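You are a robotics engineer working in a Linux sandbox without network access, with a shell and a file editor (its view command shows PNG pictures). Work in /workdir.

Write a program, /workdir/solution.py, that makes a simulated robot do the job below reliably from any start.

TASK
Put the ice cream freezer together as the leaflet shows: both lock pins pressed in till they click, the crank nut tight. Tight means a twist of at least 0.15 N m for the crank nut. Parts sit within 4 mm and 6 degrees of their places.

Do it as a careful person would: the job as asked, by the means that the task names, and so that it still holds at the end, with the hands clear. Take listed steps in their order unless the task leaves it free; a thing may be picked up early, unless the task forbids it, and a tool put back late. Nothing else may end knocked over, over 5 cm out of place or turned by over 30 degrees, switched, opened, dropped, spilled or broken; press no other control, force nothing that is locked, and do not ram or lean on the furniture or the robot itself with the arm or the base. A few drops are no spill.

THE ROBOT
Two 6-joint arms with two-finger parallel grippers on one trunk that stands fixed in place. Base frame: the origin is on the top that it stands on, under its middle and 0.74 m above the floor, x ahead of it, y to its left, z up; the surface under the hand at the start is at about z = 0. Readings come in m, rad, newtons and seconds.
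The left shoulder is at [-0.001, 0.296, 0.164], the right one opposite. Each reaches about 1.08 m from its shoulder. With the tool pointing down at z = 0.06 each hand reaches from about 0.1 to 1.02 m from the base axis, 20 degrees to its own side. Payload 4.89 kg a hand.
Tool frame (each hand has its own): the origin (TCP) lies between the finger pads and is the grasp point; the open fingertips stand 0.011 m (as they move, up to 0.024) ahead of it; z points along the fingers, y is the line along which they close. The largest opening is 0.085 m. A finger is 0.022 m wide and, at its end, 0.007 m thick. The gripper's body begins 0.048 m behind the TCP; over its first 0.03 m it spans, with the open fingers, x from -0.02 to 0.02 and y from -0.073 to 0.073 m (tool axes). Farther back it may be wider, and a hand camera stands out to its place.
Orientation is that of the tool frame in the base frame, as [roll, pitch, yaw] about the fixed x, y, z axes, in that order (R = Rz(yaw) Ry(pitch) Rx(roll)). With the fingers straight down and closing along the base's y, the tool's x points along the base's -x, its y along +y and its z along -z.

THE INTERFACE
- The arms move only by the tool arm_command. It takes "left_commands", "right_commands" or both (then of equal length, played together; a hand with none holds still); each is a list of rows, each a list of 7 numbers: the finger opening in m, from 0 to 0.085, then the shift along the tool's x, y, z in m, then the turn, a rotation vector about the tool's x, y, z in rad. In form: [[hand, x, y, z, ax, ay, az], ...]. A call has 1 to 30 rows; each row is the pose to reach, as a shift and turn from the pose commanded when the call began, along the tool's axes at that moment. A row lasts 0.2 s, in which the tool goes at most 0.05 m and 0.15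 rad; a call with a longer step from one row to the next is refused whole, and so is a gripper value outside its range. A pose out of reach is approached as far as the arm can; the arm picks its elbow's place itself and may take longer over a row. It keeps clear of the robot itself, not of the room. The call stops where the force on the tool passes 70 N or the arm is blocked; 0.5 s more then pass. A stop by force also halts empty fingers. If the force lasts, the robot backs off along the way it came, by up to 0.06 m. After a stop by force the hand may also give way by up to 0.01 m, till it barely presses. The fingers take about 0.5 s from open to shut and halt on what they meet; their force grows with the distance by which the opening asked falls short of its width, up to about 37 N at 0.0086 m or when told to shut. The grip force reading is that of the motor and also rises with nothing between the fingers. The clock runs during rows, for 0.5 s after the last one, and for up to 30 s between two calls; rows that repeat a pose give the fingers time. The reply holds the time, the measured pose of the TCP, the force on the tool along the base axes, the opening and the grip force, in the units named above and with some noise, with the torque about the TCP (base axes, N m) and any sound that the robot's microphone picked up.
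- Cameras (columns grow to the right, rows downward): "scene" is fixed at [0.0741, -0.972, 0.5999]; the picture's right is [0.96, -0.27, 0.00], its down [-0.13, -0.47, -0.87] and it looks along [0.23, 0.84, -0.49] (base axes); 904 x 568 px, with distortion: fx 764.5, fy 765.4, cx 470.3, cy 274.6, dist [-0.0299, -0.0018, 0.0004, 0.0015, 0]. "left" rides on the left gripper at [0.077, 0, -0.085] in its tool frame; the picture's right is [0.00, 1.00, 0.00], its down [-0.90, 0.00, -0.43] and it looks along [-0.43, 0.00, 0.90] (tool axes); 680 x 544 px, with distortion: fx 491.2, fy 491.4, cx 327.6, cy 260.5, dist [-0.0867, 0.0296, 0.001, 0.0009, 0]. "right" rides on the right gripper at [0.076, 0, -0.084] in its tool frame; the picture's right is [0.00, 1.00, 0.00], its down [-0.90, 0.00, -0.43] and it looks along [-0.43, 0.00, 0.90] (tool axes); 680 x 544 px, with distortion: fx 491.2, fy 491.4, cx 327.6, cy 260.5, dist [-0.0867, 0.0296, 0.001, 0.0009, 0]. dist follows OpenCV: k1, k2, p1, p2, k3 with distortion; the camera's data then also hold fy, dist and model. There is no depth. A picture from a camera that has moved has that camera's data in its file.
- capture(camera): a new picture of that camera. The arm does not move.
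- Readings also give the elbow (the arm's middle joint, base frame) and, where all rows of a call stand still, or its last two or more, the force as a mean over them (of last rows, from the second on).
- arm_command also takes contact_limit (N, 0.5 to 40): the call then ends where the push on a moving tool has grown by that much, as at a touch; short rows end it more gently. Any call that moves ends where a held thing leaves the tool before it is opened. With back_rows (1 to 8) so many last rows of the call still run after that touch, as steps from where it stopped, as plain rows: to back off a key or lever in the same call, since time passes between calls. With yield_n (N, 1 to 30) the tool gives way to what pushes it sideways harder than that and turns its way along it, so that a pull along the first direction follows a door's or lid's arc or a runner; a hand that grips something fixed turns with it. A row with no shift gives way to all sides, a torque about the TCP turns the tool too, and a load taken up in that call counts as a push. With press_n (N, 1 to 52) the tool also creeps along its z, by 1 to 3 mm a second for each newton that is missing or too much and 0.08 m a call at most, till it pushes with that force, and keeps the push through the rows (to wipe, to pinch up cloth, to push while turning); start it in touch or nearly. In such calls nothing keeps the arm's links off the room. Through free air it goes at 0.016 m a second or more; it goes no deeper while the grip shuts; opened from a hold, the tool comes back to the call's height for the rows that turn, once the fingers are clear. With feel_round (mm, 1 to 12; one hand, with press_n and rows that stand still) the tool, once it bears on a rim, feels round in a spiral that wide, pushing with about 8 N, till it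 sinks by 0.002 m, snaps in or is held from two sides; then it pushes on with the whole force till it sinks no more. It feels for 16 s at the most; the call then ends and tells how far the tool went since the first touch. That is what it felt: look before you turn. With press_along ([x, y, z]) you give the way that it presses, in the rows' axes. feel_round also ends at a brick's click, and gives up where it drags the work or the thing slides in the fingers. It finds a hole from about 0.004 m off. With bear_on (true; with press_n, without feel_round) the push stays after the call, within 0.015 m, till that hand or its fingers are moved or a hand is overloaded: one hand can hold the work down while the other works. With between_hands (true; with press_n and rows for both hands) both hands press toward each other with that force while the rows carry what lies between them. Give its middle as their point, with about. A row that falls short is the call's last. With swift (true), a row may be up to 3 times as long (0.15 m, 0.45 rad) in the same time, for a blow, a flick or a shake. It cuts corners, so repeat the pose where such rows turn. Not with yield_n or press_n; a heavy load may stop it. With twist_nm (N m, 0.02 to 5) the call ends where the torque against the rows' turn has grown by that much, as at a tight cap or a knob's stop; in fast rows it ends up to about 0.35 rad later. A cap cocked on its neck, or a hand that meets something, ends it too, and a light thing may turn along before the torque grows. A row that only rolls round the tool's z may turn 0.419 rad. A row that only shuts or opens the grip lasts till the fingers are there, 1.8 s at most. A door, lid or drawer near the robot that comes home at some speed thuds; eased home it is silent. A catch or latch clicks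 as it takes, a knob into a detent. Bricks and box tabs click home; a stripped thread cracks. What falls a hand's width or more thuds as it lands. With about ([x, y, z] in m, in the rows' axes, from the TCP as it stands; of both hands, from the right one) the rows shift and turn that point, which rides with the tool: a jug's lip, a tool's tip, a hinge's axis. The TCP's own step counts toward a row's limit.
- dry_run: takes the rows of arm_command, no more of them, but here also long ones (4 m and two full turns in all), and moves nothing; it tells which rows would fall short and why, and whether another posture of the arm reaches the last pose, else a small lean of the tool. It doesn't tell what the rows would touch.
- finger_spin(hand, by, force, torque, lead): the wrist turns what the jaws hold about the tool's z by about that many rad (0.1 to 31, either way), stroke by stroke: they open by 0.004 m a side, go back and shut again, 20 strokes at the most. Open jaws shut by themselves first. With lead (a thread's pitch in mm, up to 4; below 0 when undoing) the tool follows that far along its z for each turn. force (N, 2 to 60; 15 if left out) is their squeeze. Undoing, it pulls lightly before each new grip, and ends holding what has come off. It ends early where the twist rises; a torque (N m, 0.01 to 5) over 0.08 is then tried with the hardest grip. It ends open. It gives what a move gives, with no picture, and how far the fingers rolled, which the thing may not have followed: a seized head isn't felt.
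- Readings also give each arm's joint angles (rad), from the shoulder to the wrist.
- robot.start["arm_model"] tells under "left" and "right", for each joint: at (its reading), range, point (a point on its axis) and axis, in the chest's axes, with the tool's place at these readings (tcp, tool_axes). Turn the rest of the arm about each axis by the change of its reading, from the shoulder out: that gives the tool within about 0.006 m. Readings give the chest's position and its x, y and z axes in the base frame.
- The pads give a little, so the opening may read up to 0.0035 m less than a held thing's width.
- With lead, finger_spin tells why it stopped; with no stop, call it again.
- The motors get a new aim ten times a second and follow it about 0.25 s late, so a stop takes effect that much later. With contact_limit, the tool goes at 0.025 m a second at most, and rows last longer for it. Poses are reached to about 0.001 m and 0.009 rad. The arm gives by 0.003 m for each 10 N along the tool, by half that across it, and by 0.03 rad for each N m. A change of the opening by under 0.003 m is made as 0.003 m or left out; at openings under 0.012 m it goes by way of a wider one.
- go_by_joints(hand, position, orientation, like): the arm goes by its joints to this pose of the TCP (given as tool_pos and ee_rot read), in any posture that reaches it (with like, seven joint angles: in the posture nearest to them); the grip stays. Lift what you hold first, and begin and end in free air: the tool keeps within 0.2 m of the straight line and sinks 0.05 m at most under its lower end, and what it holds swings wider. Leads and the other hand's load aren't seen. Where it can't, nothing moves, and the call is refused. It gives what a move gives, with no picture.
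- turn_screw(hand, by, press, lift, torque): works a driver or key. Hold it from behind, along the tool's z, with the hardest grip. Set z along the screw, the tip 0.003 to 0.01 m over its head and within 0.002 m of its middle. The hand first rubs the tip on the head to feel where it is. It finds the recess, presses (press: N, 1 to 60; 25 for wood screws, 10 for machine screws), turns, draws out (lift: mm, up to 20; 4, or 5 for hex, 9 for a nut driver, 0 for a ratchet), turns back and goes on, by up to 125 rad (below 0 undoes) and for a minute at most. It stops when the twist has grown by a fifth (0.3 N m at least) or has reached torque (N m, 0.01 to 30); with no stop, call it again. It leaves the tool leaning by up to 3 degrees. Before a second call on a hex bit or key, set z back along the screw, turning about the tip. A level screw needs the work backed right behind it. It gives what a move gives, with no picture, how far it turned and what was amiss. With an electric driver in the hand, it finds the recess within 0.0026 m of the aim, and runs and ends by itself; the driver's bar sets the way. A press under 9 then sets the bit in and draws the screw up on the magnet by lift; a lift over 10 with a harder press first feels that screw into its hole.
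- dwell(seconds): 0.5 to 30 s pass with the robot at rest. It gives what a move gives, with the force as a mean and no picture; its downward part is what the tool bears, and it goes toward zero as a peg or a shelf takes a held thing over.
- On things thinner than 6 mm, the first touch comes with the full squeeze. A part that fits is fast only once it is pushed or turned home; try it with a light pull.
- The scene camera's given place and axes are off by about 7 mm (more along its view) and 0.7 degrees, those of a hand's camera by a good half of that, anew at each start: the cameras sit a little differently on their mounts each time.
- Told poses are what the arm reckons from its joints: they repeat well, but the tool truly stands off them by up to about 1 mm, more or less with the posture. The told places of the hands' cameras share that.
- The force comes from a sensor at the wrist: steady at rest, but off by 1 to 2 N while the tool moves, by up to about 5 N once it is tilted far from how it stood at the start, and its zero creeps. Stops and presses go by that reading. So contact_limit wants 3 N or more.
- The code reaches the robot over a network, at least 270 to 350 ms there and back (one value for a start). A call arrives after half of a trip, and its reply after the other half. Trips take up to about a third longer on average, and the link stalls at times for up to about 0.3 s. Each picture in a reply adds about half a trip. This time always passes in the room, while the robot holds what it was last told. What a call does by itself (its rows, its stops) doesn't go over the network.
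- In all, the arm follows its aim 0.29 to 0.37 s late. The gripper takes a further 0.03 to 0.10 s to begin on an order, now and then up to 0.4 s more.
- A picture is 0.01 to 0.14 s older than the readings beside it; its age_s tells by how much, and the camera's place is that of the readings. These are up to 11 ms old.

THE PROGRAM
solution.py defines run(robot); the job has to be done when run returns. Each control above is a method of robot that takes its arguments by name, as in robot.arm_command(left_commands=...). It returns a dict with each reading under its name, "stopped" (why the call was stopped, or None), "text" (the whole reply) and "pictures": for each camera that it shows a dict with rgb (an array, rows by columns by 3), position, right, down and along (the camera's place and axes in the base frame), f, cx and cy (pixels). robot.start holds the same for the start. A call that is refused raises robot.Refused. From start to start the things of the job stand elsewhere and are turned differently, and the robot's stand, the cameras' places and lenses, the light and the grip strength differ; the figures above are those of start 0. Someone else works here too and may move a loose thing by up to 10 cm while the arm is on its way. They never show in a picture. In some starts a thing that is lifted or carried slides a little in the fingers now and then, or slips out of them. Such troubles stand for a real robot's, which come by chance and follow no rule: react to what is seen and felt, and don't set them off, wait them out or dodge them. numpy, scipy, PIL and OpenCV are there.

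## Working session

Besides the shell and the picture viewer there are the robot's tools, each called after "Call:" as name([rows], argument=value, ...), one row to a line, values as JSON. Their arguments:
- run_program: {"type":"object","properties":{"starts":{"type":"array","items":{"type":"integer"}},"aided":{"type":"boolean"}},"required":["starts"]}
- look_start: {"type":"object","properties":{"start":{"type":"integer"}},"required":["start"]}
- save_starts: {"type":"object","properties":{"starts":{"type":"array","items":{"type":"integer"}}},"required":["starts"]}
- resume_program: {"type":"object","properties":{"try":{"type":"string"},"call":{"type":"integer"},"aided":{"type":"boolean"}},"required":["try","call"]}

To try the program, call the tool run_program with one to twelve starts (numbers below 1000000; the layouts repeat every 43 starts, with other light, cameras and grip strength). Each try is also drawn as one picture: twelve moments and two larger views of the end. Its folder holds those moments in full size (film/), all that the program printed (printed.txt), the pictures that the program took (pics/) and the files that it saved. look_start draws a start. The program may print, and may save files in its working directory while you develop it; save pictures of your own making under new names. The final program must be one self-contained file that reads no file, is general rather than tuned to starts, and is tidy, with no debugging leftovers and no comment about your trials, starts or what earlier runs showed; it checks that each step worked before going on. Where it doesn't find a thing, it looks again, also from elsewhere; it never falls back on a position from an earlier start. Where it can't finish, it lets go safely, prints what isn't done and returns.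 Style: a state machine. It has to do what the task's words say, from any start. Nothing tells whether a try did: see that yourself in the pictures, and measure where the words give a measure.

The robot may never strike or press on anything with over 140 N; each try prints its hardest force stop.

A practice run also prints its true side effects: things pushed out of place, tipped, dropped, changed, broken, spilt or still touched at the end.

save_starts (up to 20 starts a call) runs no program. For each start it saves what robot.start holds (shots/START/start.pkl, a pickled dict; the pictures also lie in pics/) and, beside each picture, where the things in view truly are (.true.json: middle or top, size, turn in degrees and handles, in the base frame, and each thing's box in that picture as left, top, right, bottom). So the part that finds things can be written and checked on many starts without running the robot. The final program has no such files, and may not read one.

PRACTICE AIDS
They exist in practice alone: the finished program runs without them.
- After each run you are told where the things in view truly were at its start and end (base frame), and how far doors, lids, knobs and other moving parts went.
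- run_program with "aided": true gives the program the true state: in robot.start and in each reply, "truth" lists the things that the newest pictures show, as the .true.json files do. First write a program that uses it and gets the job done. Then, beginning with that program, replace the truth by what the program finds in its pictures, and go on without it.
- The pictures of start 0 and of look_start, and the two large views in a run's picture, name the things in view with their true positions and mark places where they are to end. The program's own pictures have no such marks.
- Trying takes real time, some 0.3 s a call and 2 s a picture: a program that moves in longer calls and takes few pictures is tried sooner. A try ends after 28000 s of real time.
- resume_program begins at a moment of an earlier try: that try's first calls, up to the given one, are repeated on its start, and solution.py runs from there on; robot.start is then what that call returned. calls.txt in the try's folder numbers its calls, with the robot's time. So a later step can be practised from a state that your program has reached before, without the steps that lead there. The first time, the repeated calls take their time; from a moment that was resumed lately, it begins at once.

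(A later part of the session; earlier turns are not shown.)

```bash
cd /workdir && cat src/h_job.py | sed -n 330,650p
```

```text
        if not arm.slide(shift(z=0.012) @ tool, 0.005, contact_limit=TOUCH):
            arm.slide(shift(z=-0.004) @ tool, 0.002, contact_limit=TOUCH)
        elif not plan.balked:
            plan.target, plan.balked = None, True
            raise Lost(f'something lies where the {thing.model.name} was to be put')
        if not self.confirm(thing, [self.let_go(arm)], 5):
            raise Lost(f'the {thing.model.name} did not stay where it was put')
        return State.CHOOSE

    def insert(self):
        """Line the part up with what it goes into or onto, and lower it till it rests."""
        arm, step = self.carrier, self.step
        thing, guide, base = arm.held, self.part(step.guide), self.part(step.base)
        parts = [part for part in dict.fromkeys([guide, base]) if part.model is not TUB]
        level = inverse(self.freezer[0].pose) @ self.plan.target

        def tool_at(part, height):
            turned = self.freezer[0].pose @ level
            turned[:3, 3] = self.on_axis(part, height)
            return turned @ inverse(arm.hold)

        arm.travel(lookout(arm, self.on_axis(guide, step.clear - 30), self.sighting_distance(arm),
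                           heading(tool_at(guide, step.clear)), [guide, base]))
        views = [arm.look()]
        self.sight_freezer(views, parts)
        arm.travel(tool_at(guide, step.clear + 10))
        for _ in range(3):
            views[1:] = [arm.look()]
            self.sight_held(views[1])
            views[1].load = placed(arm.load, arm.tool)
            self.sight_freezer(views, parts)
            if np.linalg.norm(self.on_axis(guide, step.led) - self.on_axis(base, step.led)) > 5 * MM:
                raise Lost(f'the {guide.model.name} is not in line with the {base.model.name}')
            arm.settle(tool_at(guide, step.clear))
            for part, height in ((guide, step.led), (base, step.highest + 3), (base, step.lowest)):
                if thing.position[2] > height * MM and not self.lower(arm, tool_at(part, height), step.highest):
                    break
            if thing.position[2] < step.highest * MM:
                break
            print(f'the {thing.model.name} sticks {thing.position[2] / MM - step.seat:.0f} mm above its place')
            arm.slide(shift(z=(step.clear + 10) * MM - thing.position[2]) @ arm.tool, 0.01)
        else:
            self.plan.step = self.plan.target = None
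            raise Trouble(f'the {thing.model.name} does not go in')
        self.freezer.append(thing)
        if thing.model is NUT:
            return State.START_NUT
        if thing.model is PIN:    # it stands firmer with its tip in the tub's lug
            arm.slide(shift(z=step.lowest * MM - thing.position[2]) @ arm.tool, 0.0025, contact_limit=2 * TOUCH)
            arm.relax()
        self.check_seat(thing, self.let_go(arm))
        return State.PRESS if step.press and thing.position[2] > (step.seat + 1) * MM else self.advance()

    def sighting_distance(self, arm):
        """How far the camera must be from the freezer's top for the load to stay clear of it."""
        return 0.16 + max((solid.skin(0.02)[:, 2].max() for solid in arm.load), default=0.03)

    def lower(self, arm, tool, highest):
        """Lower what is held to a tool pose, feeling round where it catches; tells whether it got there."""
        for _ in range(2):
            far = np.linalg.norm((tool - arm.tool)[:3, 3]) > 0.05
            if not arm.slide(tool, 0.005 if far else 0.0025, contact_limit=TOUCH + 1):
                return True
            before = arm.held.position[2]
            if before < highest * MM:
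                break
            down = (-arm.tool[2, :3]).tolist()
            arm.command(arm.rows([arm.tool] * 2), press_n=9, feel_round=4, press_along=down)
            arm.relax()
            if not highest * MM < arm.held.position[2] < before - 1.5 * MM:
                break
            tool = frame((arm.tool - tool)[:3, 3] * (1, 1, 0)) @ tool
        return False

    def check_seat(self, thing, view):
        """Make sure from a picture that a part has stayed where it was let go."""
        trial, (off, tilt) = copy.copy(thing), self.step.slack
        spin = 2 if thing.model.period else 0.01
        match = fit([trial], [view], self.room.solids([thing]), freedom(off, 1, tilt, spin))
        if match.count > 20 and (match.trust < 0.36 or displacement(thing, trial) > 4 * off * MM):
            self.freezer.remove(thing)
            raise Lost(f'the {thing.model.name} is not in its place')
        if thing.model is PIN and match.trust > 0.45:
            thing.pose = trial.pose

    # ---------------------------------------------------------- pressing home

    def over(self, place, opening, without):
        """The handiest arm and upright tool pose that put the fingertips on a place."""
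        tools = [hand_at(place + UP * fingertip(opening), turn * DEG) for turn in range(0, 360, 15)]
        options = []
        for arm in self.arms:
            costs = risks(arm, [approach(tool) for tool in tools], opening, arm.partner.parks()[0], without)
            costs += 0.1 * np.abs([turn_of(inverse(arm.tool) @ tool)[2] for tool in tools])
            costs += arm is not self.plan.arm
            options.append((costs.min(), arm, tools[costs.argmin()]))
        cost, arm, tool = min(options, key=lambda option: option[0])
        if not np.isfinite(cost):
            raise NoWay('no hand can get over the freezer')
        arm.partner.park()
        arm.grip(opening)
        arm.travel(tool @ shift(z=-0.04))
        return arm, tool

    def press(self):
        """Press the part home with the fingertips, harder each time, till it is down at its seat."""
        step, thing = self.step, self.freezer[-1]
        opening, face = step.press[0] * MM, step.press[1] * MM
        arm, tool = self.over(thing.position + UP * face, opening, [thing, self.part(DASHER)])
        seat = (step.seat * MM + face) + fingertip(opening)
        goal = shift(z=seat - 0.005 - tool[2, 3]) @ tool
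        arm.settle(tool @ shift(z=-0.008))
        if not arm.slide(goal, 0.002, contact_limit=TOUCH):
            self.freezer.remove(thing)
            raise Lost(f'the fingers do not find the {thing.model.name}')
        clicked = False
        for force in (28, 28, 38, 50):
            reply = arm.command(arm.rows([arm.tool] * 10), press_n=force)
            clicked |= bool(reply.get('heard'))
            proud = arm.tool[2, 3] - seat
            if proud < (2 if clicked else 0.8) * MM:
                break
        arm.relax()
        thing.pose = frame(self.on_axis(self.part(step.base), step.seat + max(proud / MM, 0)))
        arm.back_off(0.05)
        if proud > 2 * MM:
            raise Trouble(f'the {thing.model.name} stays {proud / MM:.0f} mm proud')
        return self.advance()

    # ------------------------------------------------------------------ the nut

    def stroke(self, arm, angle, **options):
        """Turn the nut in the fingers while pressing on it, which keeps the dasher from turning along."""
        shares = np.r_[0, 0, np.linspace(0, 1, int(np.ceil(angle / 0.35)) + 1), 1, 1]
        return arm.command([[0.0, 0, 0, 0, 0, 0, angle * share] for share in shares], press_n=11, **options)

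    def start_nut(self):
        """Give the nut its first turn, so that it is safe to let go."""
        arm = self.carrier
        arm.held = None
        self.stroke(arm, 225 * DEG, twist_nm=SNUG)
        arm.relax()
        self.let_go(arm)
        return State.BRACE

    def sight_crank(self, arm):
        """Measure where the crank points, from a second side if that is not clear, and how high the nut stands."""
        crank, nut = self.part(CRANK), self.part(NUT)
        views, others = [], self.room.solids([crank, nut])
        for side in (0, 90 * DEG):
            arm.travel(lookout(arm, crank.position, 0.31, heading(arm.tool) + side, aim=10 * DEG))
            views.append(arm.look())
            trials = [Thing(CRANK, frame(crank.position) @ yawed(turn * DEG)) for turn in range(0, 360, 10)]
            match, best = best_fit(trials, views, others + nut.solids(), freedom(0.5, 1, 2, 4))
            if match.trust > 0.49:
                break
        crank.pose = best.pose
        if fit([nut], views, others + crank.solids(), freedom(1, 3, 0.01, 12)).trust < 0.42:
            self.freezer.remove(nut)
            raise Lost('the nut is not on the shaft')

    def brace(self):
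        """Put one hand's open fingers round the crank's knob."""
        crank, arm = self.part(CRANK), self.plan.arm
        arm.partner.park()
        self.sight_crank(arm)
        _, helper, fork, self.stroke_start = bracing(self.room, crank)
        if helper is None:
            raise NoWay('no hand can get at the crank')
        self.turner = helper.partner
        self.turner.park()
        helper.grip(FORK)
        helper.travel(fork @ shift(z=-HOVER))
        planned = copy.copy(crank)
        if fit([crank], [helper.look()], self.room.solids([crank]), freedom(1, 1, 0.5, 1)).trust < self.least_trust:
            raise Trouble("the crank's knob is not where it was")
        fork = carried(planned, crank, fork)
        helper.settle(fork @ shift(z=-HOVER + 0.01))
        if helper.slide(fork, 0.005, contact_limit=TOUCH):
            raise Trouble("the fingers do not get round the crank's knob")
        return State.TIGHTEN

    def reach_nut(self, turn=0.0):
        """Put the turning hand's open fingers round the nut, this far into a stroke; gives that pose."""
        arm, nut, tool = self.turner, self.part(NUT), self.stroke_start @ yawed(turn)
        arm.grip(LOOSE)
        arm.travel(tool @ shift(z=-0.06))
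        fit([nut], [arm.look()], self.room.solids([nut]), freedom(1, 0.5, 0.01, 12))
        tool[:2, 3] = nut.position[:2]
        arm.settle(tool @ shift(z=-0.05))
        if arm.slide(tool, 0.005, contact_limit=TOUCH):
            raise Trouble('the fingers do not get round the nut')
        arm.settle(tool)
        return tool

    def tighten(self):
        """Run the nut down in quick strokes; once it is snug, go on in small steps till it bears the twist."""
        arm, nut, start = self.turner, self.part(NUT), self.reach_nut()
        snug = False
        for _ in range(24):
            zero = arm.torque[2]
            arm.grip(0)
            if abs(arm.width / MM - GRIPS[NUT].width) > GRIPS[NUT].play:
                raise Lost('the fingers do not hold the nut')
            for _ in range(15 if snug else 1):
                reply = self.stroke(arm, STROKE / 15) if snug else self.stroke(arm, STROKE, twist_nm=SNUG)
                twist = arm.torque[2] - zero
                if twist > TWIST:
                    break
            give = arm.force[2] / STIFFNESS
            arm.grip(LOOSE)
            if snug and twist > TWIST:
                print(f'crank nut: tightened with {twist:.2f} N m')
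                nut.pose = raised(nut.pose, self.step.seat)
                arm.roll(0, give)
                return State.ALIGN
            snug = bool(reply['stopped']) or twist > SNUG / 2
            arm.roll(turn_of(inverse(arm.tool) @ start)[2], give)
            arm.settle(start, 0.8 * MM)
        raise Trouble('the nut does not get tight')

    def align(self):
        """Check that the nut is right down, and turn the crank by it to where the leaflet shows it."""
        arm, crank, nut = self.turner, self.part(CRANK), self.part(NUT)
        arm.back_off(0.05)
        fit([nut], [arm.look()], self.room.solids([nut]), freedom(0.4, 3, 0.01, 12))
        if nut.position[2] / MM > self.step.seat + 3.5:
            raise Trouble('the nut is tight before it is down')
        arm.partner.back_off(HOVER)
        arm.partner.park()
        for _ in range(3):
            self.sight_crank(arm)
            miss = wrapped(heading(crank.pose) - heading(self.freezer[0].pose) - CRANK_ANGLE, np.pi)
            if abs(miss) < 3 * DEG:
                break
            self.reach_nut(max(-miss, 0))
            arm.grip(0)
            arm.roll(miss, twist_nm=SNUG / 2)
            arm.grip(LOOSE)
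            arm.back_off(0.05)
        return self.advance()

    # ------------------------------------------------- troubles, and the end

    def withdraw(self):
        """Take the hands out of wherever they are, lifting what they hold."""
        for arm in sorted(self.arms, key=lambda arm: arm.tool[2, 2]):
            arm.relax()
            if arm.width < 1.5 * MM:
                arm.held = None
            elif not arm.held and arm.opening == 0:
                arm.grip(min(arm.width + 0.012, OPEN))
            for _ in range(5):
                if arm.present_clearances(arm.joints[None])[0, 0] > 0.012:
                    break
                arm.slide(shift(z=0.04) @ arm.tool if arm.held else arm.tool @ shift(z=-0.04), 0.01)

    def inspect(self):
        """Look, from another side each time, whether a part that was lost has fallen into or onto its place."""
        step, plan, room = self.step, self.plan, self.room
        arm, seat = plan.arm, self.freezer[0].pose @ shift(step.along * MM)
        room.things = [thing for thing in room.things if thing is not plan.thing]
        arm.partner.park()
        arm.grip(OPEN)
        arm.travel(lookout(arm, raised(seat, 200)[:3, 3], 0.28, self.effort * 50 * DEG))
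        turns = np.arange(0, step.model.period, 12 * DEG) if step.model in (DASHER, CRANK, NUT) else [0]
        trials = [Thing(step.model, seat @ shift(z=height * MM) @ yawed(turn))
                  for height in (step.seat, step.highest - 4) for turn in turns]
        off, tilt = step.slack
        match, best = best_fit(trials, [arm.look()], room.solids(), freedom(off, 2, tilt, 4 if any(turns) else 0.3))
        if match.trust < self.least_trust + 0.1:
            return State.SURVEY
        plan.thing = best
        room.things.append(best)
        if best.position[2] > step.highest * MM:
            return State.CHOOSE
        self.freezer.append(best)
        return self.make_fast()

    def recover(self):
        """Get the hands free, and decide from the last trouble where to go on."""
        (state, trouble), plan = self.mishap, self.plan
        self.withdraw()
        if isinstance(trouble, Lost) and plan:
            self.upset.add(plan.thing.model)
        if len(self.freezer) > self.done + 1:
            return self.make_fast()
        if self.carrier or not plan or plan.thing in self.freezer:
            return State.SURVEY
        if state is State.PICK and isinstance(trouble, NoWay):
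            self.banned.append((plan.arm, np.r_[plan.arm.linkage.solve(plan.tool)[0, :5], np.nan]))
            return State.CHOOSE
        if state is State.INSERT and plan.step and plan.step.model not in (CRANK, NUT) \
                and np.linalg.norm((plan.thing.pose - plan.target)[:2, 3]) < 0.04:
            return State.INSPECT
        if state is State.CHOOSE and plan.thing.model is self.step.model and not self.loose(self.step.model):
            return State.INSPECT
        return State.SURVEY

    def finish(self):
        """Take both hands well clear."""
        self.withdraw()
        for arm in self.arms:
            arm.park()
        if self.done == len(STEPS):
            print('The freezer is put together.')
        return State.END

    def give_up(self):
        """Put down what is held, clear the hands and say what is left."""
        print('Not done:', ', '.join(step.model.name for step in STEPS[self.done:]))
        self.withdraw()
        if self.carrier:
            self.plan = replace(self.plan, step=None, target=None, balked=True)
            self.carry()
            self.set_down()
        return State.FINISH


def run(robot):
    Job(robot).run()
```

```bash
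cd /workdir && cat src/g_plan.py
```

```text
# ------------------------------------------------------------------- planning

@dataclass(frozen=True)
class Grip:
    """Where the fingers take a part (mm)."""
    width: float
    low: float           # the stretch of its axis that the pads may cover
    high: float
    offset: float = 0    # from the axis to the middle between the pads
    stride: float = 15   # degrees between the directions in which they may close
    play: float = 3.5    # by how much the opening may then differ from the width
    along: float = 0     # where that axis lies along the part's x
    snug: float = 2.6    # till the opening is this near to the width, the fingers must touch nothing

    def ends(self, thing):
        return mapped(thing.pose, np.array([(self.along, 0, self.low), (self.along, 0, self.high)]) * MM)


GRIPS = {CAN: Grip(3, 100, 128, offset=44.5, play=2, snug=6), DASHER: Grip(12, 140, 184), LID: Grip(32, 13.5, 30),
         BRIDGE: Grip(50, 1.5, 18), PIN: Grip(22, 2, 15.5), BUSH: Grip(30, 12, 25),
         CRANK: Grip(25, 1.5, 14), NUT: Grip(29, 4, 22, stride=45)}
LYING_GRIPS = {**GRIPS, CAN: Grip(7, 108, 128, offset=42.5, play=5, snug=6), DASHER: Grip(12, 120, 170),
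               CRANK: Grip(23, 22, 46, along=75)}


@dataclass(frozen=True)
class Step:
    """One step of the leaflet. Heights (mm) are those of the part's origin over the table."""
    model: Model
    clear: float              # from here on up it is clear of the freezer
    guide: Model              # what it meets first
    led: float                # down to here it follows the guide's axis
    base: Model               # what it ends in or on
    lowest: float             # the hand takes it down no farther
    highest: float            # and it must get at least this far
    seat: float               # where it ends
    along: float = 0          # its place along the bridge
    press: tuple = None       # to press it home: the fingers' opening, and the height of its face
    slack: tuple = (1.5, 1)   # how far it may stand off, and lean (degrees), till it is made fast


STEPS = [Step(CAN, 200, TUB, 40, TUB, 11, 19, 16),
         Step(DASHER, 200, CAN, 40, CAN, 15, 23, 20),
         Step(LID, 240, DASHER, 185, CAN, 131, 141, 135, press=(18, 30)),
         Step(BRIDGE, 240, TUB, 200, TUB, 171, 178.5, 176),
         Step(PIN, 226, BRIDGE, 206, TUB, 197, 208, 188, along=100, press=(0, 20), slack=(4.5, 9)),
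         Step(PIN, 226, BRIDGE, 206, TUB, 197, 208, 188, along=-100, press=(0, 20), slack=(4.5, 9)),
         Step(BUSH, 240, DASHER, 199, BRIDGE, 188, 191.5, 180, press=(16, 23)),
         Step(CRANK, 240, DASHER, 215, DASHER, 201, 208, 205, slack=(2.5, 2)),
         Step(NUT, 240, DASHER, 232, DASHER, 221, 227.5, 219)]

HOVER = 0.075
FORK = 0.03                          # the opening with which the crank's knob is held
LOOSE = 0.04                         # the opening between strokes on the nut
REGRIP = 0.224 + fingertip(0.029)    # the tool's height for a stroke
STROKE = 135 * DEG
STEEPEST = 64 * DEG                  # the hand's greatest slant
TILTS = np.array([-45, -30, -15, 0, 15, 30, 45, 60]) * DEG


@dataclass
class Plan:
    """How to take a thing, and where it is to go."""
    cost: float
    arm: Arm
    park: np.ndarray       # the other arm's posture meanwhile
    thing: Thing
    grip: Grip
    tool: np.ndarray       # where the tool grips it
    opening: float         # of the fingers, as they come and go
    target: np.ndarray     # the thing's pose when it is let go
    step: Step = None      # None if it is only set down elsewhere
    track: list = None     # if it is rolled there between the open fingers: its motions on the way
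    hold: np.ndarray = None    # its pose in the tool frame as it was gripped
    balked: bool = False       # whether it is known to touch early on its way down to the table


def hand_at(place, bearing, tilt=0.0):
    """The tool pointing down, tilted about the line along which the fingers close."""
    return frame(place) @ yawed(bearing) @ pitched(tilt) @ HAND_DOWN


def risks(arm, paths, width, park, without, margin=1.5 * MM):
    """What it costs in tight squeezes to take the tool along each path of poses; inf if it cannot be done."""
    paths = np.array(paths)
    joints = arm.linkage.solve(paths).reshape(*paths.shape[:2], 6)
    smooth = (np.abs(np.diff(joints, axis=1)) < 1).all((1, 2))
    joints[~smooth] = np.nan
    clearances = arm.clearances(joints.reshape(-1, 6), width, (), without, park)
    room, robot = clearances.reshape(len(paths), -1, 2).min(1).T
    costs = (2 * ramp(room, 0.009, 0.001) + 2 * ramp(robot, 0.005, -0.015)
             + 0.1 * np.abs(joints[:, 0, 5]) + ramp(np.abs(joints[:, 0, 4] - np.pi / 2), 0.7, 1.2))
    return np.where((room > margin) & (robot > margin - 0.0165), costs, np.inf)


def reaching(middle, floor, tilt, width, offset=0.0):
    """The tool, relative to a thing's middle, with the shut fingers' lowest corner at a floor."""
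    place = -PAD * np.sin(tilt), offset * MM, floor + PAD * abs(np.sin(tilt)) - middle[2]
    return hand_at(place, 0, tilt) @ shift(z=-fingertip(width * MM))


def grasps(thing):
    """Proper ways to take a thing: each a cost, a grip, an opening and some tool poses.

    Slant, a shallow grip and little room between the fingers and the thing cost more.
    """
    grip = (LYING_GRIPS if thing.lying else GRIPS)[thing.model]
    ends = grip.ends(thing)
    middle = ends.mean(0)
    floor = max(1.5 * MM, thing.skin()[:, 2].min() + 1.5 * MM, middle[2] - 17 * MM if thing.lying else ends[:, 2].min())
    for tilt, back, roll in itertools.product(TILTS, (0, 3, 6, 9), (0, -0.2, 0.2) if thing.lying else (0,)):
        tools = np.array([
            frame(middle) @ yawed(thing.bearing + turn * DEG) @ frame(turn=(roll, 0, 0))
            @ reaching(middle, floor, tilt, grip.width, offset) @ shift(z=-back * MM)
            for turn in range(0, 360, 180 if thing.lying else grip.stride) for offset in {grip.offset, -grip.offset}])
        depth = (fingertip(grip.width * MM) - mapped(inverse(tools[0]), middle)[2]) / MM
        for spare, extra in [(24, 0)] if thing.model is CAN else [(14, 0), (7, 0.6)]:
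            opening = (grip.width + spare) * MM
            balls = np.vstack([hand_balls((grip.width + grip.snug) * MM)]
                              + [hand_balls(opening) - (0, 0, behind, 0) for behind in (0, 0.02, 0.04)])
            points = balls[:, :3] @ tools[:, :3, :3].transpose(0, 2, 1) + tools[:, None, :3, 3]
            fits = (gaps(thing.solids(), points, 0.05) - balls[:, 3]).min(1) > 1 * MM
            if depth > 2 and fits.any():
                cost = abs(tilt) * (0.1 if thing.lying else 0.9) + 7 / (depth + 1) - 0.6 + 0.05 * back + 3 * abs(roll)
                yield cost + extra, grip, opening, tools[fits]


def rough_grasps(thing):
    """Ways to take a lying thing from any side, good enough to get it out of a corner."""
    grip, skin = LYING_GRIPS[thing.model], thing.skin()
    middle, floor = grip.ends(thing).mean(0), max(skin[:, 2].min(), 0) + 2 * MM
    for turn, (aside, tilt) in itertools.product(np.arange(0, 360, 15) * DEG,
                                                 ((0, 0), (-4, 0), (4, 0), (0, -0.5), (0, 0.5))):
        tool = frame(middle) @ yawed(thing.bearing + turn) @ reaching(middle, floor, tilt, 0) @ shift(aside * MM)
        points = mapped(inverse(tool), skin)
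        across = points[np.abs(points[:, 0]) < 0.016, 1]
        width, tool = np.ptp(across) / MM, tool @ shift(y=(across.min() + across.max()) / 2)
        if width < 60:
            yield (3 + abs(np.sin(2 * turn)) + 0.1 * abs(aside) + 2 * abs(tilt),
                   replace(grip, width=width, play=width - 5), (width + 10) * MM, tool[None])


def approach(tool, distance=HOVER):
    """The poses on the way in along the fingers."""
    return [tool @ shift(z=-distance * share) for share in (1, 0.65, 0.35, 0.15, 0)]


def spun(targets, thing, tool):
    """Targets on the table, with a round thing spun such that the hand need not lean sideways."""
    if thing.model.period >= np.pi:
        return targets
    poses, costs = targets
    grasp = inverse(thing.pose) @ tool
    spin = -np.arctan2(grasp[1, 2], grasp[0, 2])
    return np.vstack([poses @ yawed(spin), poses @ yawed(spin + np.pi)]), np.tile(costs, 2)


def delivery(arm, park, thing, tool, opening, targets, step, margin=1.5 * MM):
    """The cheapest target to let a thing go at, if it is gripped by this tool pose; with the cost."""
    poses, costs = targets
    ends = poses @ inverse(thing.pose) @ tool
    slants = np.arccos(np.clip(-ends[:, 2, 2], -1, 1))
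    rise = (step.clear - step.seat) * MM + 0.02 if step else HOVER
    turns = np.arange(0, 230 if step and step.model is NUT else 1, 45) * DEG
    costs = np.where(slants < (STEEPEST if len(turns) == 1 else 5 * DEG), costs + 0.9 * slants ** 2, np.inf)
    tried = np.flatnonzero(np.isfinite(costs))
    if len(tried):
        paths = [[frame(UP * rise * share) @ end for share in (1, 0.6, 0.3)] + approach(end, 0.05)
                 + [end @ yawed(turn) for turn in turns[1:]] for end in ends[tried]]
        costs[tried] += risks(arm, paths, opening, park, [thing], margin)
    return poses[costs.argmin()], costs.min()


def allowed(arm, tool, banned):
    """Whether a tool pose is unlike the banned ones: arms with postures, in which a NaN stands for any angle."""
    return all((np.abs(arm.linkage.solve(tool) - posture) > 0.12).any() for other, posture in banned if other is arm)


def plan_move(room, thing, targets, step, rank, banned):
    """The best way to bring a thing to one of some targets (poses and costs), or None.

    The idle arm takes its park of this rank; banned lists the grasps that have failed.
    """
    parks = {arm: arm.partner.parks() for arm in room.arms}
    ways = [*grasps(thing), *(rough_grasps(thing) if thing.lying and step is None else [])]
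    options = [(cost + np.linalg.norm(thing.position - arm.linkage.shoulder), arm, *way)
               for cost, *way in ways for arm in room.arms if len(parks[arm]) > rank]
    best, least = None, np.inf
    for cost, arm, grip, opening, tools in sorted(options, key=lambda option: option[0]):
        if cost > least - 0.3:
            break
        park = parks[arm][rank]
        tools = tools[(tools[:, :3, 2] @ thing.pose[:3, 2] < -np.cos(STEEPEST)) | (step is None)]
        tools = [tool for tool in tools if allowed(arm, tool, banned)]
        if not tools:
            continue
        paths = [approach(tool) + [frame(UP * HOVER * share) @ tool for share in (0.3, 0.6, 1)] for tool in tools]
        totals = cost + risks(arm, paths, opening, park, [thing])
        for total, tool in sorted(zip(totals, tools), key=lambda entry: entry[0])[:12 if thing.model.period else 2]:
            if total < least - 0.2:
                goals = targets if step else spun(targets, thing, tool)
                target, more = delivery(arm, park, thing, tool, opening, goals, step)
                if total + more < least:
                    least = total + more
                    best = Plan(least, arm, park, thing, grip, tool, opening, target, step)
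    return best


def awkwardness(room, thing, poses):
    """What it would cost to come at the top end of a thing that lies in each of some poses."""
    things = [Thing(thing.model, pose) for pose in poses]
    paths = [approach(hand_at(LYING_GRIPS[thing.model].ends(there)[1] + 0.02 * UP, there.bearing, 45 * DEG))[::2]
             for there in things]
    return np.min([risks(arm, paths, 0.04, arm.partner.parks()[0], [thing]) for arm in room.arms], 0).clip(0, 4)


def free_places(room, thing, rest=None):
    """Poses, with costs, in which a thing could be set down where it is easy to take again.

    Unless a way to lie is given, it is the one nearest to the thing's present pose.
    """
    resting = thing.model.resting(*(rest or thing.rest))
    footprint = Thing(thing.model, resting).skin() * (1, 1, 0)
    middle = (footprint.min(0) + footprint.max(0)) / 2
    radius = np.linalg.norm(footprint - middle, axis=1).max()
    places = np.array([(x, y, 0.01) for x in np.arange(0.22, 0.6, 0.03) for y in np.arange(-0.46, 0.47, 0.03)])
    solids = room.obstacles([thing]) + Room.POLE
    spare = gaps(solids, places, 0.3) - radius
    headroom = gaps(solids, places + 0.13 * UP, 0.3) - radius
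    reach = np.min([np.linalg.norm((places - arm.linkage.shoulder)[:, :2], axis=1) for arm in room.arms], 0)
    costs = (2 * ramp(spare, 0.07, 0.02) + ramp(headroom, 0.11, 0.04) + 2 * ramp(reach, 0.36, 0.25)
             + np.linalg.norm(places - thing.position, axis=1))
    best = []
    for index in np.argsort(costs):
        if spare[index] > 0.02 and len(best) < 6 and all(
                np.linalg.norm(places[index] - places[other]) > 0.07 for other in best):
            best.append(index)
    poses = [shift(*places[index, :2]) @ yawed(turn * DEG) @ frame(-middle) @ resting
             for index in best for turn in range(0, 360, 30)]
    costs = np.repeat(costs[best], 12)
    if poses and Thing(thing.model, resting).lying:
        costs += awkwardness(room, thing, poses)
    return np.reshape(poses, (-1, 4, 4)), costs


def plan_onward(room, thing, targets, step, rank, banned):
    """The best way to fit a thing or, if it has fallen, to set it up first; or None."""
    if thing.fallen:
        targets, step = free_places(room, thing, thing.model.rests[0]), None
    return plan_move(room, thing, targets, step, rank, banned)


def rolling_tracks(room, can):
    """The clear ways to roll a lying can and then turn it on the spot, each a list of motions."""
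    middle, sideways = mapped(can.pose, 64 * MM * UP), unit(np.cross(UP, can.pose[:3, 2]))
    solids, skin = room.obstacles([can]) + Room.POLE, mapped(can.pose, CAN.solids[1].skin(0.012))
    least = min(gaps(solids, skin).min() - 2 * MM, 6 * MM)

    def clear(motion):
        x, y, _ = mapped(motion, middle)
        return gaps(solids, mapped(motion, skin), 0.02).min() > least and x > min(middle[0], 0.2) - 0.01 \
            and abs(y) < max(abs(middle[1]), 0.45) + 0.01
    for way, spin in itertools.product((1, -1), repeat=2):
        rolled = list(itertools.takewhile(clear, (frame(sideways * way * far) for far in np.arange(0, 0.3, 0.015))))
        for count in range(1, len(rolled) + 1, 2):
            turns = (rolled[count - 1] @ frame(middle, UP * spin * angle * DEG) @ frame(-middle)
                     for angle in range(6, 181, 6))
            turned = list(itertools.takewhile(clear, turns))
            for more in range(0, len(turned) + 1, 3):
                yield rolled[:count] + turned[:more]


def plan_roll(room, can, rank, banned):
    """The best way to roll a lying can, which is too thick to grip, till its mouth can be got at; or None."""
    now, tracks = can.pose, [track for track in rolling_tracks(room, can) if len(track) > 1]
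    if not tracks:
        return None
    poses = np.array([track[-1] @ now for track in tracks])
    spare = gaps(room.obstacles([can]), poses[:, :3, 3] + 64 * MM * poses[:, :3, 2], 0.2)
    costs = awkwardness(room, can, poses) + 0.02 * np.array([len(track) for track in tracks]) - 5 * spare
    places = mapped(now, np.outer((64, 44, 84, 24, 104), UP) * MM) + UP * (18 * MM + fingertip(OPEN))
    cages = [hand_at(place, can.bearing + turn) for place in places for turn in (0, np.pi)]
    plans = []
    for index in np.argsort(costs)[:40]:
        track, options = tracks[index], []
        paths = [approach(cage) + [motion @ cage for motion in track] + approach(track[-1] @ cage)[::-1]
                 for cage in cages]
        for arm in (arm for arm in room.arms if len(arm.partner.parks()) > rank):
            park = arm.partner.parks()[rank]
            totals = risks(arm, paths, OPEN, park, [can]) + 0.1 * np.arange(len(cages))
            options += [Plan(total + costs[index] + 4, arm, park, can, LYING_GRIPS[CAN], cage, OPEN, None, None, track)
                        for total, cage in zip(totals, cages) if np.isfinite(total) and allowed(arm, cage, banned)]
        if options:
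            plans.append(min(options, key=lambda plan: plan.cost))
            can.pose = poses[index]
            sequel = plan_onward(room, can, None, None, rank, [])
            can.pose = now
            plans[-1].cost += sequel.cost if sequel else 10
            if len(plans) == 8 or sequel and sequel.cost < 3:
                break
    return min(plans, key=lambda plan: plan.cost, default=None)


def plan_regrasp(room, thing, targets, step, rank, banned):
    """The best way to set a thing down such that it can be taken onward from there, or None."""
    if thing.model is CAN and thing.lying:
        return plan_roll(room, thing, rank, banned)
    now, plans = thing.pose, []
    for rest in sorted(thing.model.falls if thing.fallen else thing.model.rests):
        poses, costs = free_places(room, thing, rest)
        for _ in range(6 if len(poses) else 0):
            plan = plan_move(room, thing, (poses, costs), None, rank, banned)
            if plan is None:
                break
            thing.pose = plan.target
            sequel = plan_onward(room, thing, targets, step, rank, [])
            thing.pose = now
            plan.cost += sequel.cost if sequel else 10 + rest[0] / 20
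            plans.append(plan)
            if sequel and sequel.cost < 3:
                return min(plans, key=lambda plan: plan.cost)
            costs[np.abs(poses - plan.target)[:, :, 2:].max((1, 2)) < 0.05] = np.inf
    return min(plans, key=lambda plan: plan.cost, default=None)


def bracing(room, crank):
    """How one hand can hold a crank's knob between its open fingers while the other turns the nut.

    Gives the cost, the holding arm, its tool pose, and the other tool's pose at the start of a stroke.
    """
    forks = [crank.pose @ shift(0.075, 0, 0.035) @ hand_at((0, 0, 0), np.pi + turn * DEG, tilt * DEG)
             @ shift(z=-0.012) for turn in (0, -25, 25) for tilt in (-52, -60, -45)]
    starts = [hand_at((*crank.position[:2], REGRIP), turn * DEG) for turn in range(0, 360, 15)]
    strokes = [[start @ shift(z=-0.06)] + [start @ yawed(turn) for turn in np.linspace(0, STROKE, 5)]
               for start in starts]
    best, cranks = (np.inf, None, None, None), room.all_of(CRANK)
    for arm in room.arms:
        costs = risks(arm, [approach(fork) for fork in forks], FORK, arm.partner.parks()[0], cranks)
        costs += 0.05 * np.arange(len(forks))
        for index in np.argsort(costs)[:3]:
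            if costs[index] < best[0] - 0.5:
                posture = arm.linkage.solve(forks[index])[0]
                totals = costs[index] + risks(arm.partner, strokes, LOOSE, posture, room.all_of(NUT) + cranks)
                if totals.min() < best[0]:
                    best = totals.min(), arm, forks[index], starts[totals.argmin()]
    return best


def viewpoints(arm, target, distance, turn, aim):
    """Postures from which the camera sees a point from above, the straightest first.

    The hand heads about as turn says; the point appears by the angle aim above the picture's middle.
    """
    options = [(slant, way, yaw) for slant in (0, 12, 24, 36) for way in range(0, 360 if slant else 1, 45)
               for yaw in range(-180, 180, 30)]
    options.sort(key=lambda option: option[0] + 0.25 * abs(option[2]))
    eyes = np.array([frame(target) @ yawed(way * DEG) @ pitched(slant * DEG) @ shift(z=distance)
                     @ yawed(turn + (yaw - way) * DEG) @ pitched(np.pi - aim) @ yawed(np.pi / 2)
                     for slant, way, yaw in options])
    for some in np.array_split(eyes, 8):
        postures = arm.linkage.solve(some @ inverse(CAMERA))
        clear = (arm.present_clearances(postures) >= TRAVEL_GAPS).all(1)
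        for eye, posture in zip(some[clear], postures[clear]):
            robot = arm.solids(posture, camera=False) + arm.partner.solids() + Room.POLE
            if not hidden(robot, eye[:3, 3], np.array([target]))[0]:
                yield posture


def lookout(arm, target, distance, turn, things=(), aim=0.0):
    """Of the first few viewpoints, the one that shows the most of some things past what is held."""
    def worth(entry):
        rank, posture = entry
        tool = arm.linkage.chain(posture)[0][0]
        eye = tool @ CAMERA
        solids = arm.solids(posture, camera=False) + placed(arm.load, tool) + arm.room.solids([arm.held])
        total = 0
        for thing in things:
            points = thing.outline(eye[:3, 3])[0]
            local = mapped(inverse(eye), points)
            inside = (np.abs(local[:, :2]) < local[:, 2:] * (0.62, 0.5)).all(1)
            total += np.log(5 + (inside & ~hidden(solids, eye[:3, 3], points)).sum())
        return total - 0.03 * rank
    postures = viewpoints(arm, target, distance, turn, 17 * DEG if arm.held else aim)
    options = list(enumerate(itertools.islice(postures, 12 if things else 1)))
    if not options:
        raise NoWay(f'the {arm.name} camera has no view of a place')
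    return max(options, key=worth)[1]
```

```bash
cd /workdir && grep -n -i "press\|heard\|click" runs/057_start127/log.txt | head -40; grep -n -i "leaflet" runs/057_start46/log.txt | head; ls runs/057_start46 runs/057_start46/pics | head -60
```

```text
69:   #237 r {'press_n': 28} z232.1 F[-2.6, -4.6, 28.8] Tz0.02 w0.0 snap 
71:[press #225-240 t372 cpu0] 
95:   #323 l {'press_n': 28} z231.8 F[-5.1, 0.2, 28.3] Tz0.02 w0.0 snap 
97:[press #315-326 t502 cpu0] 
110:   #379 l {'press_n': 28} z228.4 F[-4.0, 4.3, 25.3] Tz0.02 w0.0156  
112:[press #369-382 t584 cpu0] 
147:   #488 r {'press_n': 11, 'twist_nm': 0.16} z252.3 F[0.7, -4.6, 11.9] Tz0.02 w0.0297  
151:   #525 l {'press_n': 11, 'twist_nm': 0.16} z247.1 F[1.2, 1.1, 11.4] Tz0.01 w0.0297  
152:   #529 l {'press_n': 11, 'twist_nm': 0.16} z248.0 F[-1.8, 1.4, 11.5] Tz0.02 w0.0297  
153:   #534 l {'press_n': 11, 'twist_nm': 0.16} z247.4 F[-2.5, 2.4, 11.1] Tz0.02 w0.0297  
154:   #538 l {'press_n': 11, 'twist_nm': 0.16} z247.6 F[0.5, 1.4, 10.9] Tz0.02 w0.0297  
155:   #543 l {'press_n': 11, 'twist_nm': 0.16} z247.4 F[-1.4, 2.4, 12.0] Tz0.02 w0.0297  
156:   #547 l {'press_n': 11, 'twist_nm': 0.16} z247.8 F[-1.2, 1.0, 9.2] Tz0.02 w0.0297  
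157:   #551 l {'press_n': 11, 'twist_nm': 0.16} z247.2 F[-2.2, 1.4, 11.1] Tz0.02 w0.0297  
158:   #555 l {'press_n': 11, 'twist_nm': 0.16} z247.9 F[-0.9, 1.9, 8.9] Tz0.02 w0.0297  
159:   #559 l {'press_n': 11, 'twist_nm': 0.16} z247.3 F[-1.5, 1.8, 11.3] Tz0.01 w0.0297  
160:   #563 l {'press_n': 11, 'twist_nm': 0.16} z248.0 F[-1.9, 1.6, 11.2] Tz-0.02 w0.0297  
161:   #569 l {'press_n': 11, 'twist_nm': 0.16} z247.2 F[1.4, 1.1, 11.4] Tz-0.01 w0.0297  
162:   #573 l {'press_n': 11, 'twist_nm': 0.16} z247.8 F[0.9, 0.7, 11.5] Tz-0.01 w0.0297  
163:   #577 l {'press_n': 11, 'twist_nm': 0.16} z248.6 F[-0.6, 0.4, 11.5] Tz0.0 w0.0297  
164:   #582 l {'press_n': 11, 'twist_nm': 0.16} z247.7 F[-2.1, 1.2, 12.0] Tz0.0 w0.0297  
165:   #587 l {'press_n': 11, 'twist_nm': 0.16} z247.6 F[-0.1, 0.5, 2.2] Tz-0.07 w0.0292  row 8 (left hand): the torque grew by the amount asked; the commanded pose is now th
166:   #592 l {'press_n': 11} z247.9 F[-1.5, 0.7, 11.2] Tz0.04 w0.0297  
167:   #593 l {'press_n': 11} z247.8 F[0.9, 1.2, 10.3] Tz0.08 w0.0297  
168:   #594 l {'press_n': 11} z247.8 F[1.9, 2.1, 10.5] Tz0.12 w0.0297  
169:   #595 l {'press_n': 11} z247.8 F[1.6, 1.5, 10.3] Tz0.14 w0.0297  
170:   #596 l {'press_n': 11} z247.7 F[1.7, 1.2, 10.7] Tz0.16 w0.0297  
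171:   #597 l {'press_n': 11} z247.7 F[2.1, 0.8, 10.6] Tz0.19 w0.0297  
172:   #598 l {'press_n': 11} z247.6 F[1.7, 0.9, 11.4] Tz0.22 w0.0297  
173:   #599 l {'press_n': 11} z247.6 F[1.7, 0.8, 10.3] Tz0.26 w0.0297  
174:   #600 l {'press_n': 11} z247.6 F[1.6, 1.4, 11.1] Tz0.27 w0.0297  
3:not found: leaflet
4:not found: leaflet
runs/057_start46:
calls.txt
film
film.png
log.txt
looks.pkl
pics
printed.txt
solution.py
states.pkl

runs/057_start46/pics:
000_left.json
000_left.png
000_right.json
000_right.png
000_scene.json
000_scene.png
008_left.json
008_left.png
012_left.json
012_left.png
015_left.json
015_left.png
022_right.json
022_right.png
026_right.json
026_right.png
029_right.json
029_right.png
036_left.json
036_left.png
040_left.json
040_left.png
047_left.json
047_left.png
050_left.json
050_left.png
057_right.json
057_right.png
061_right.json
061_right.png
065_right.json
065_right.png
068_right.json
068_right.png
075_left.json
075_left.png
080_left.json
080_left.png
094_left.json
094_left.png
097_left.json
097_left.png
101_left.json
101_left.png
117_left.json
117_left.png
120_left.json
120_left.png
```

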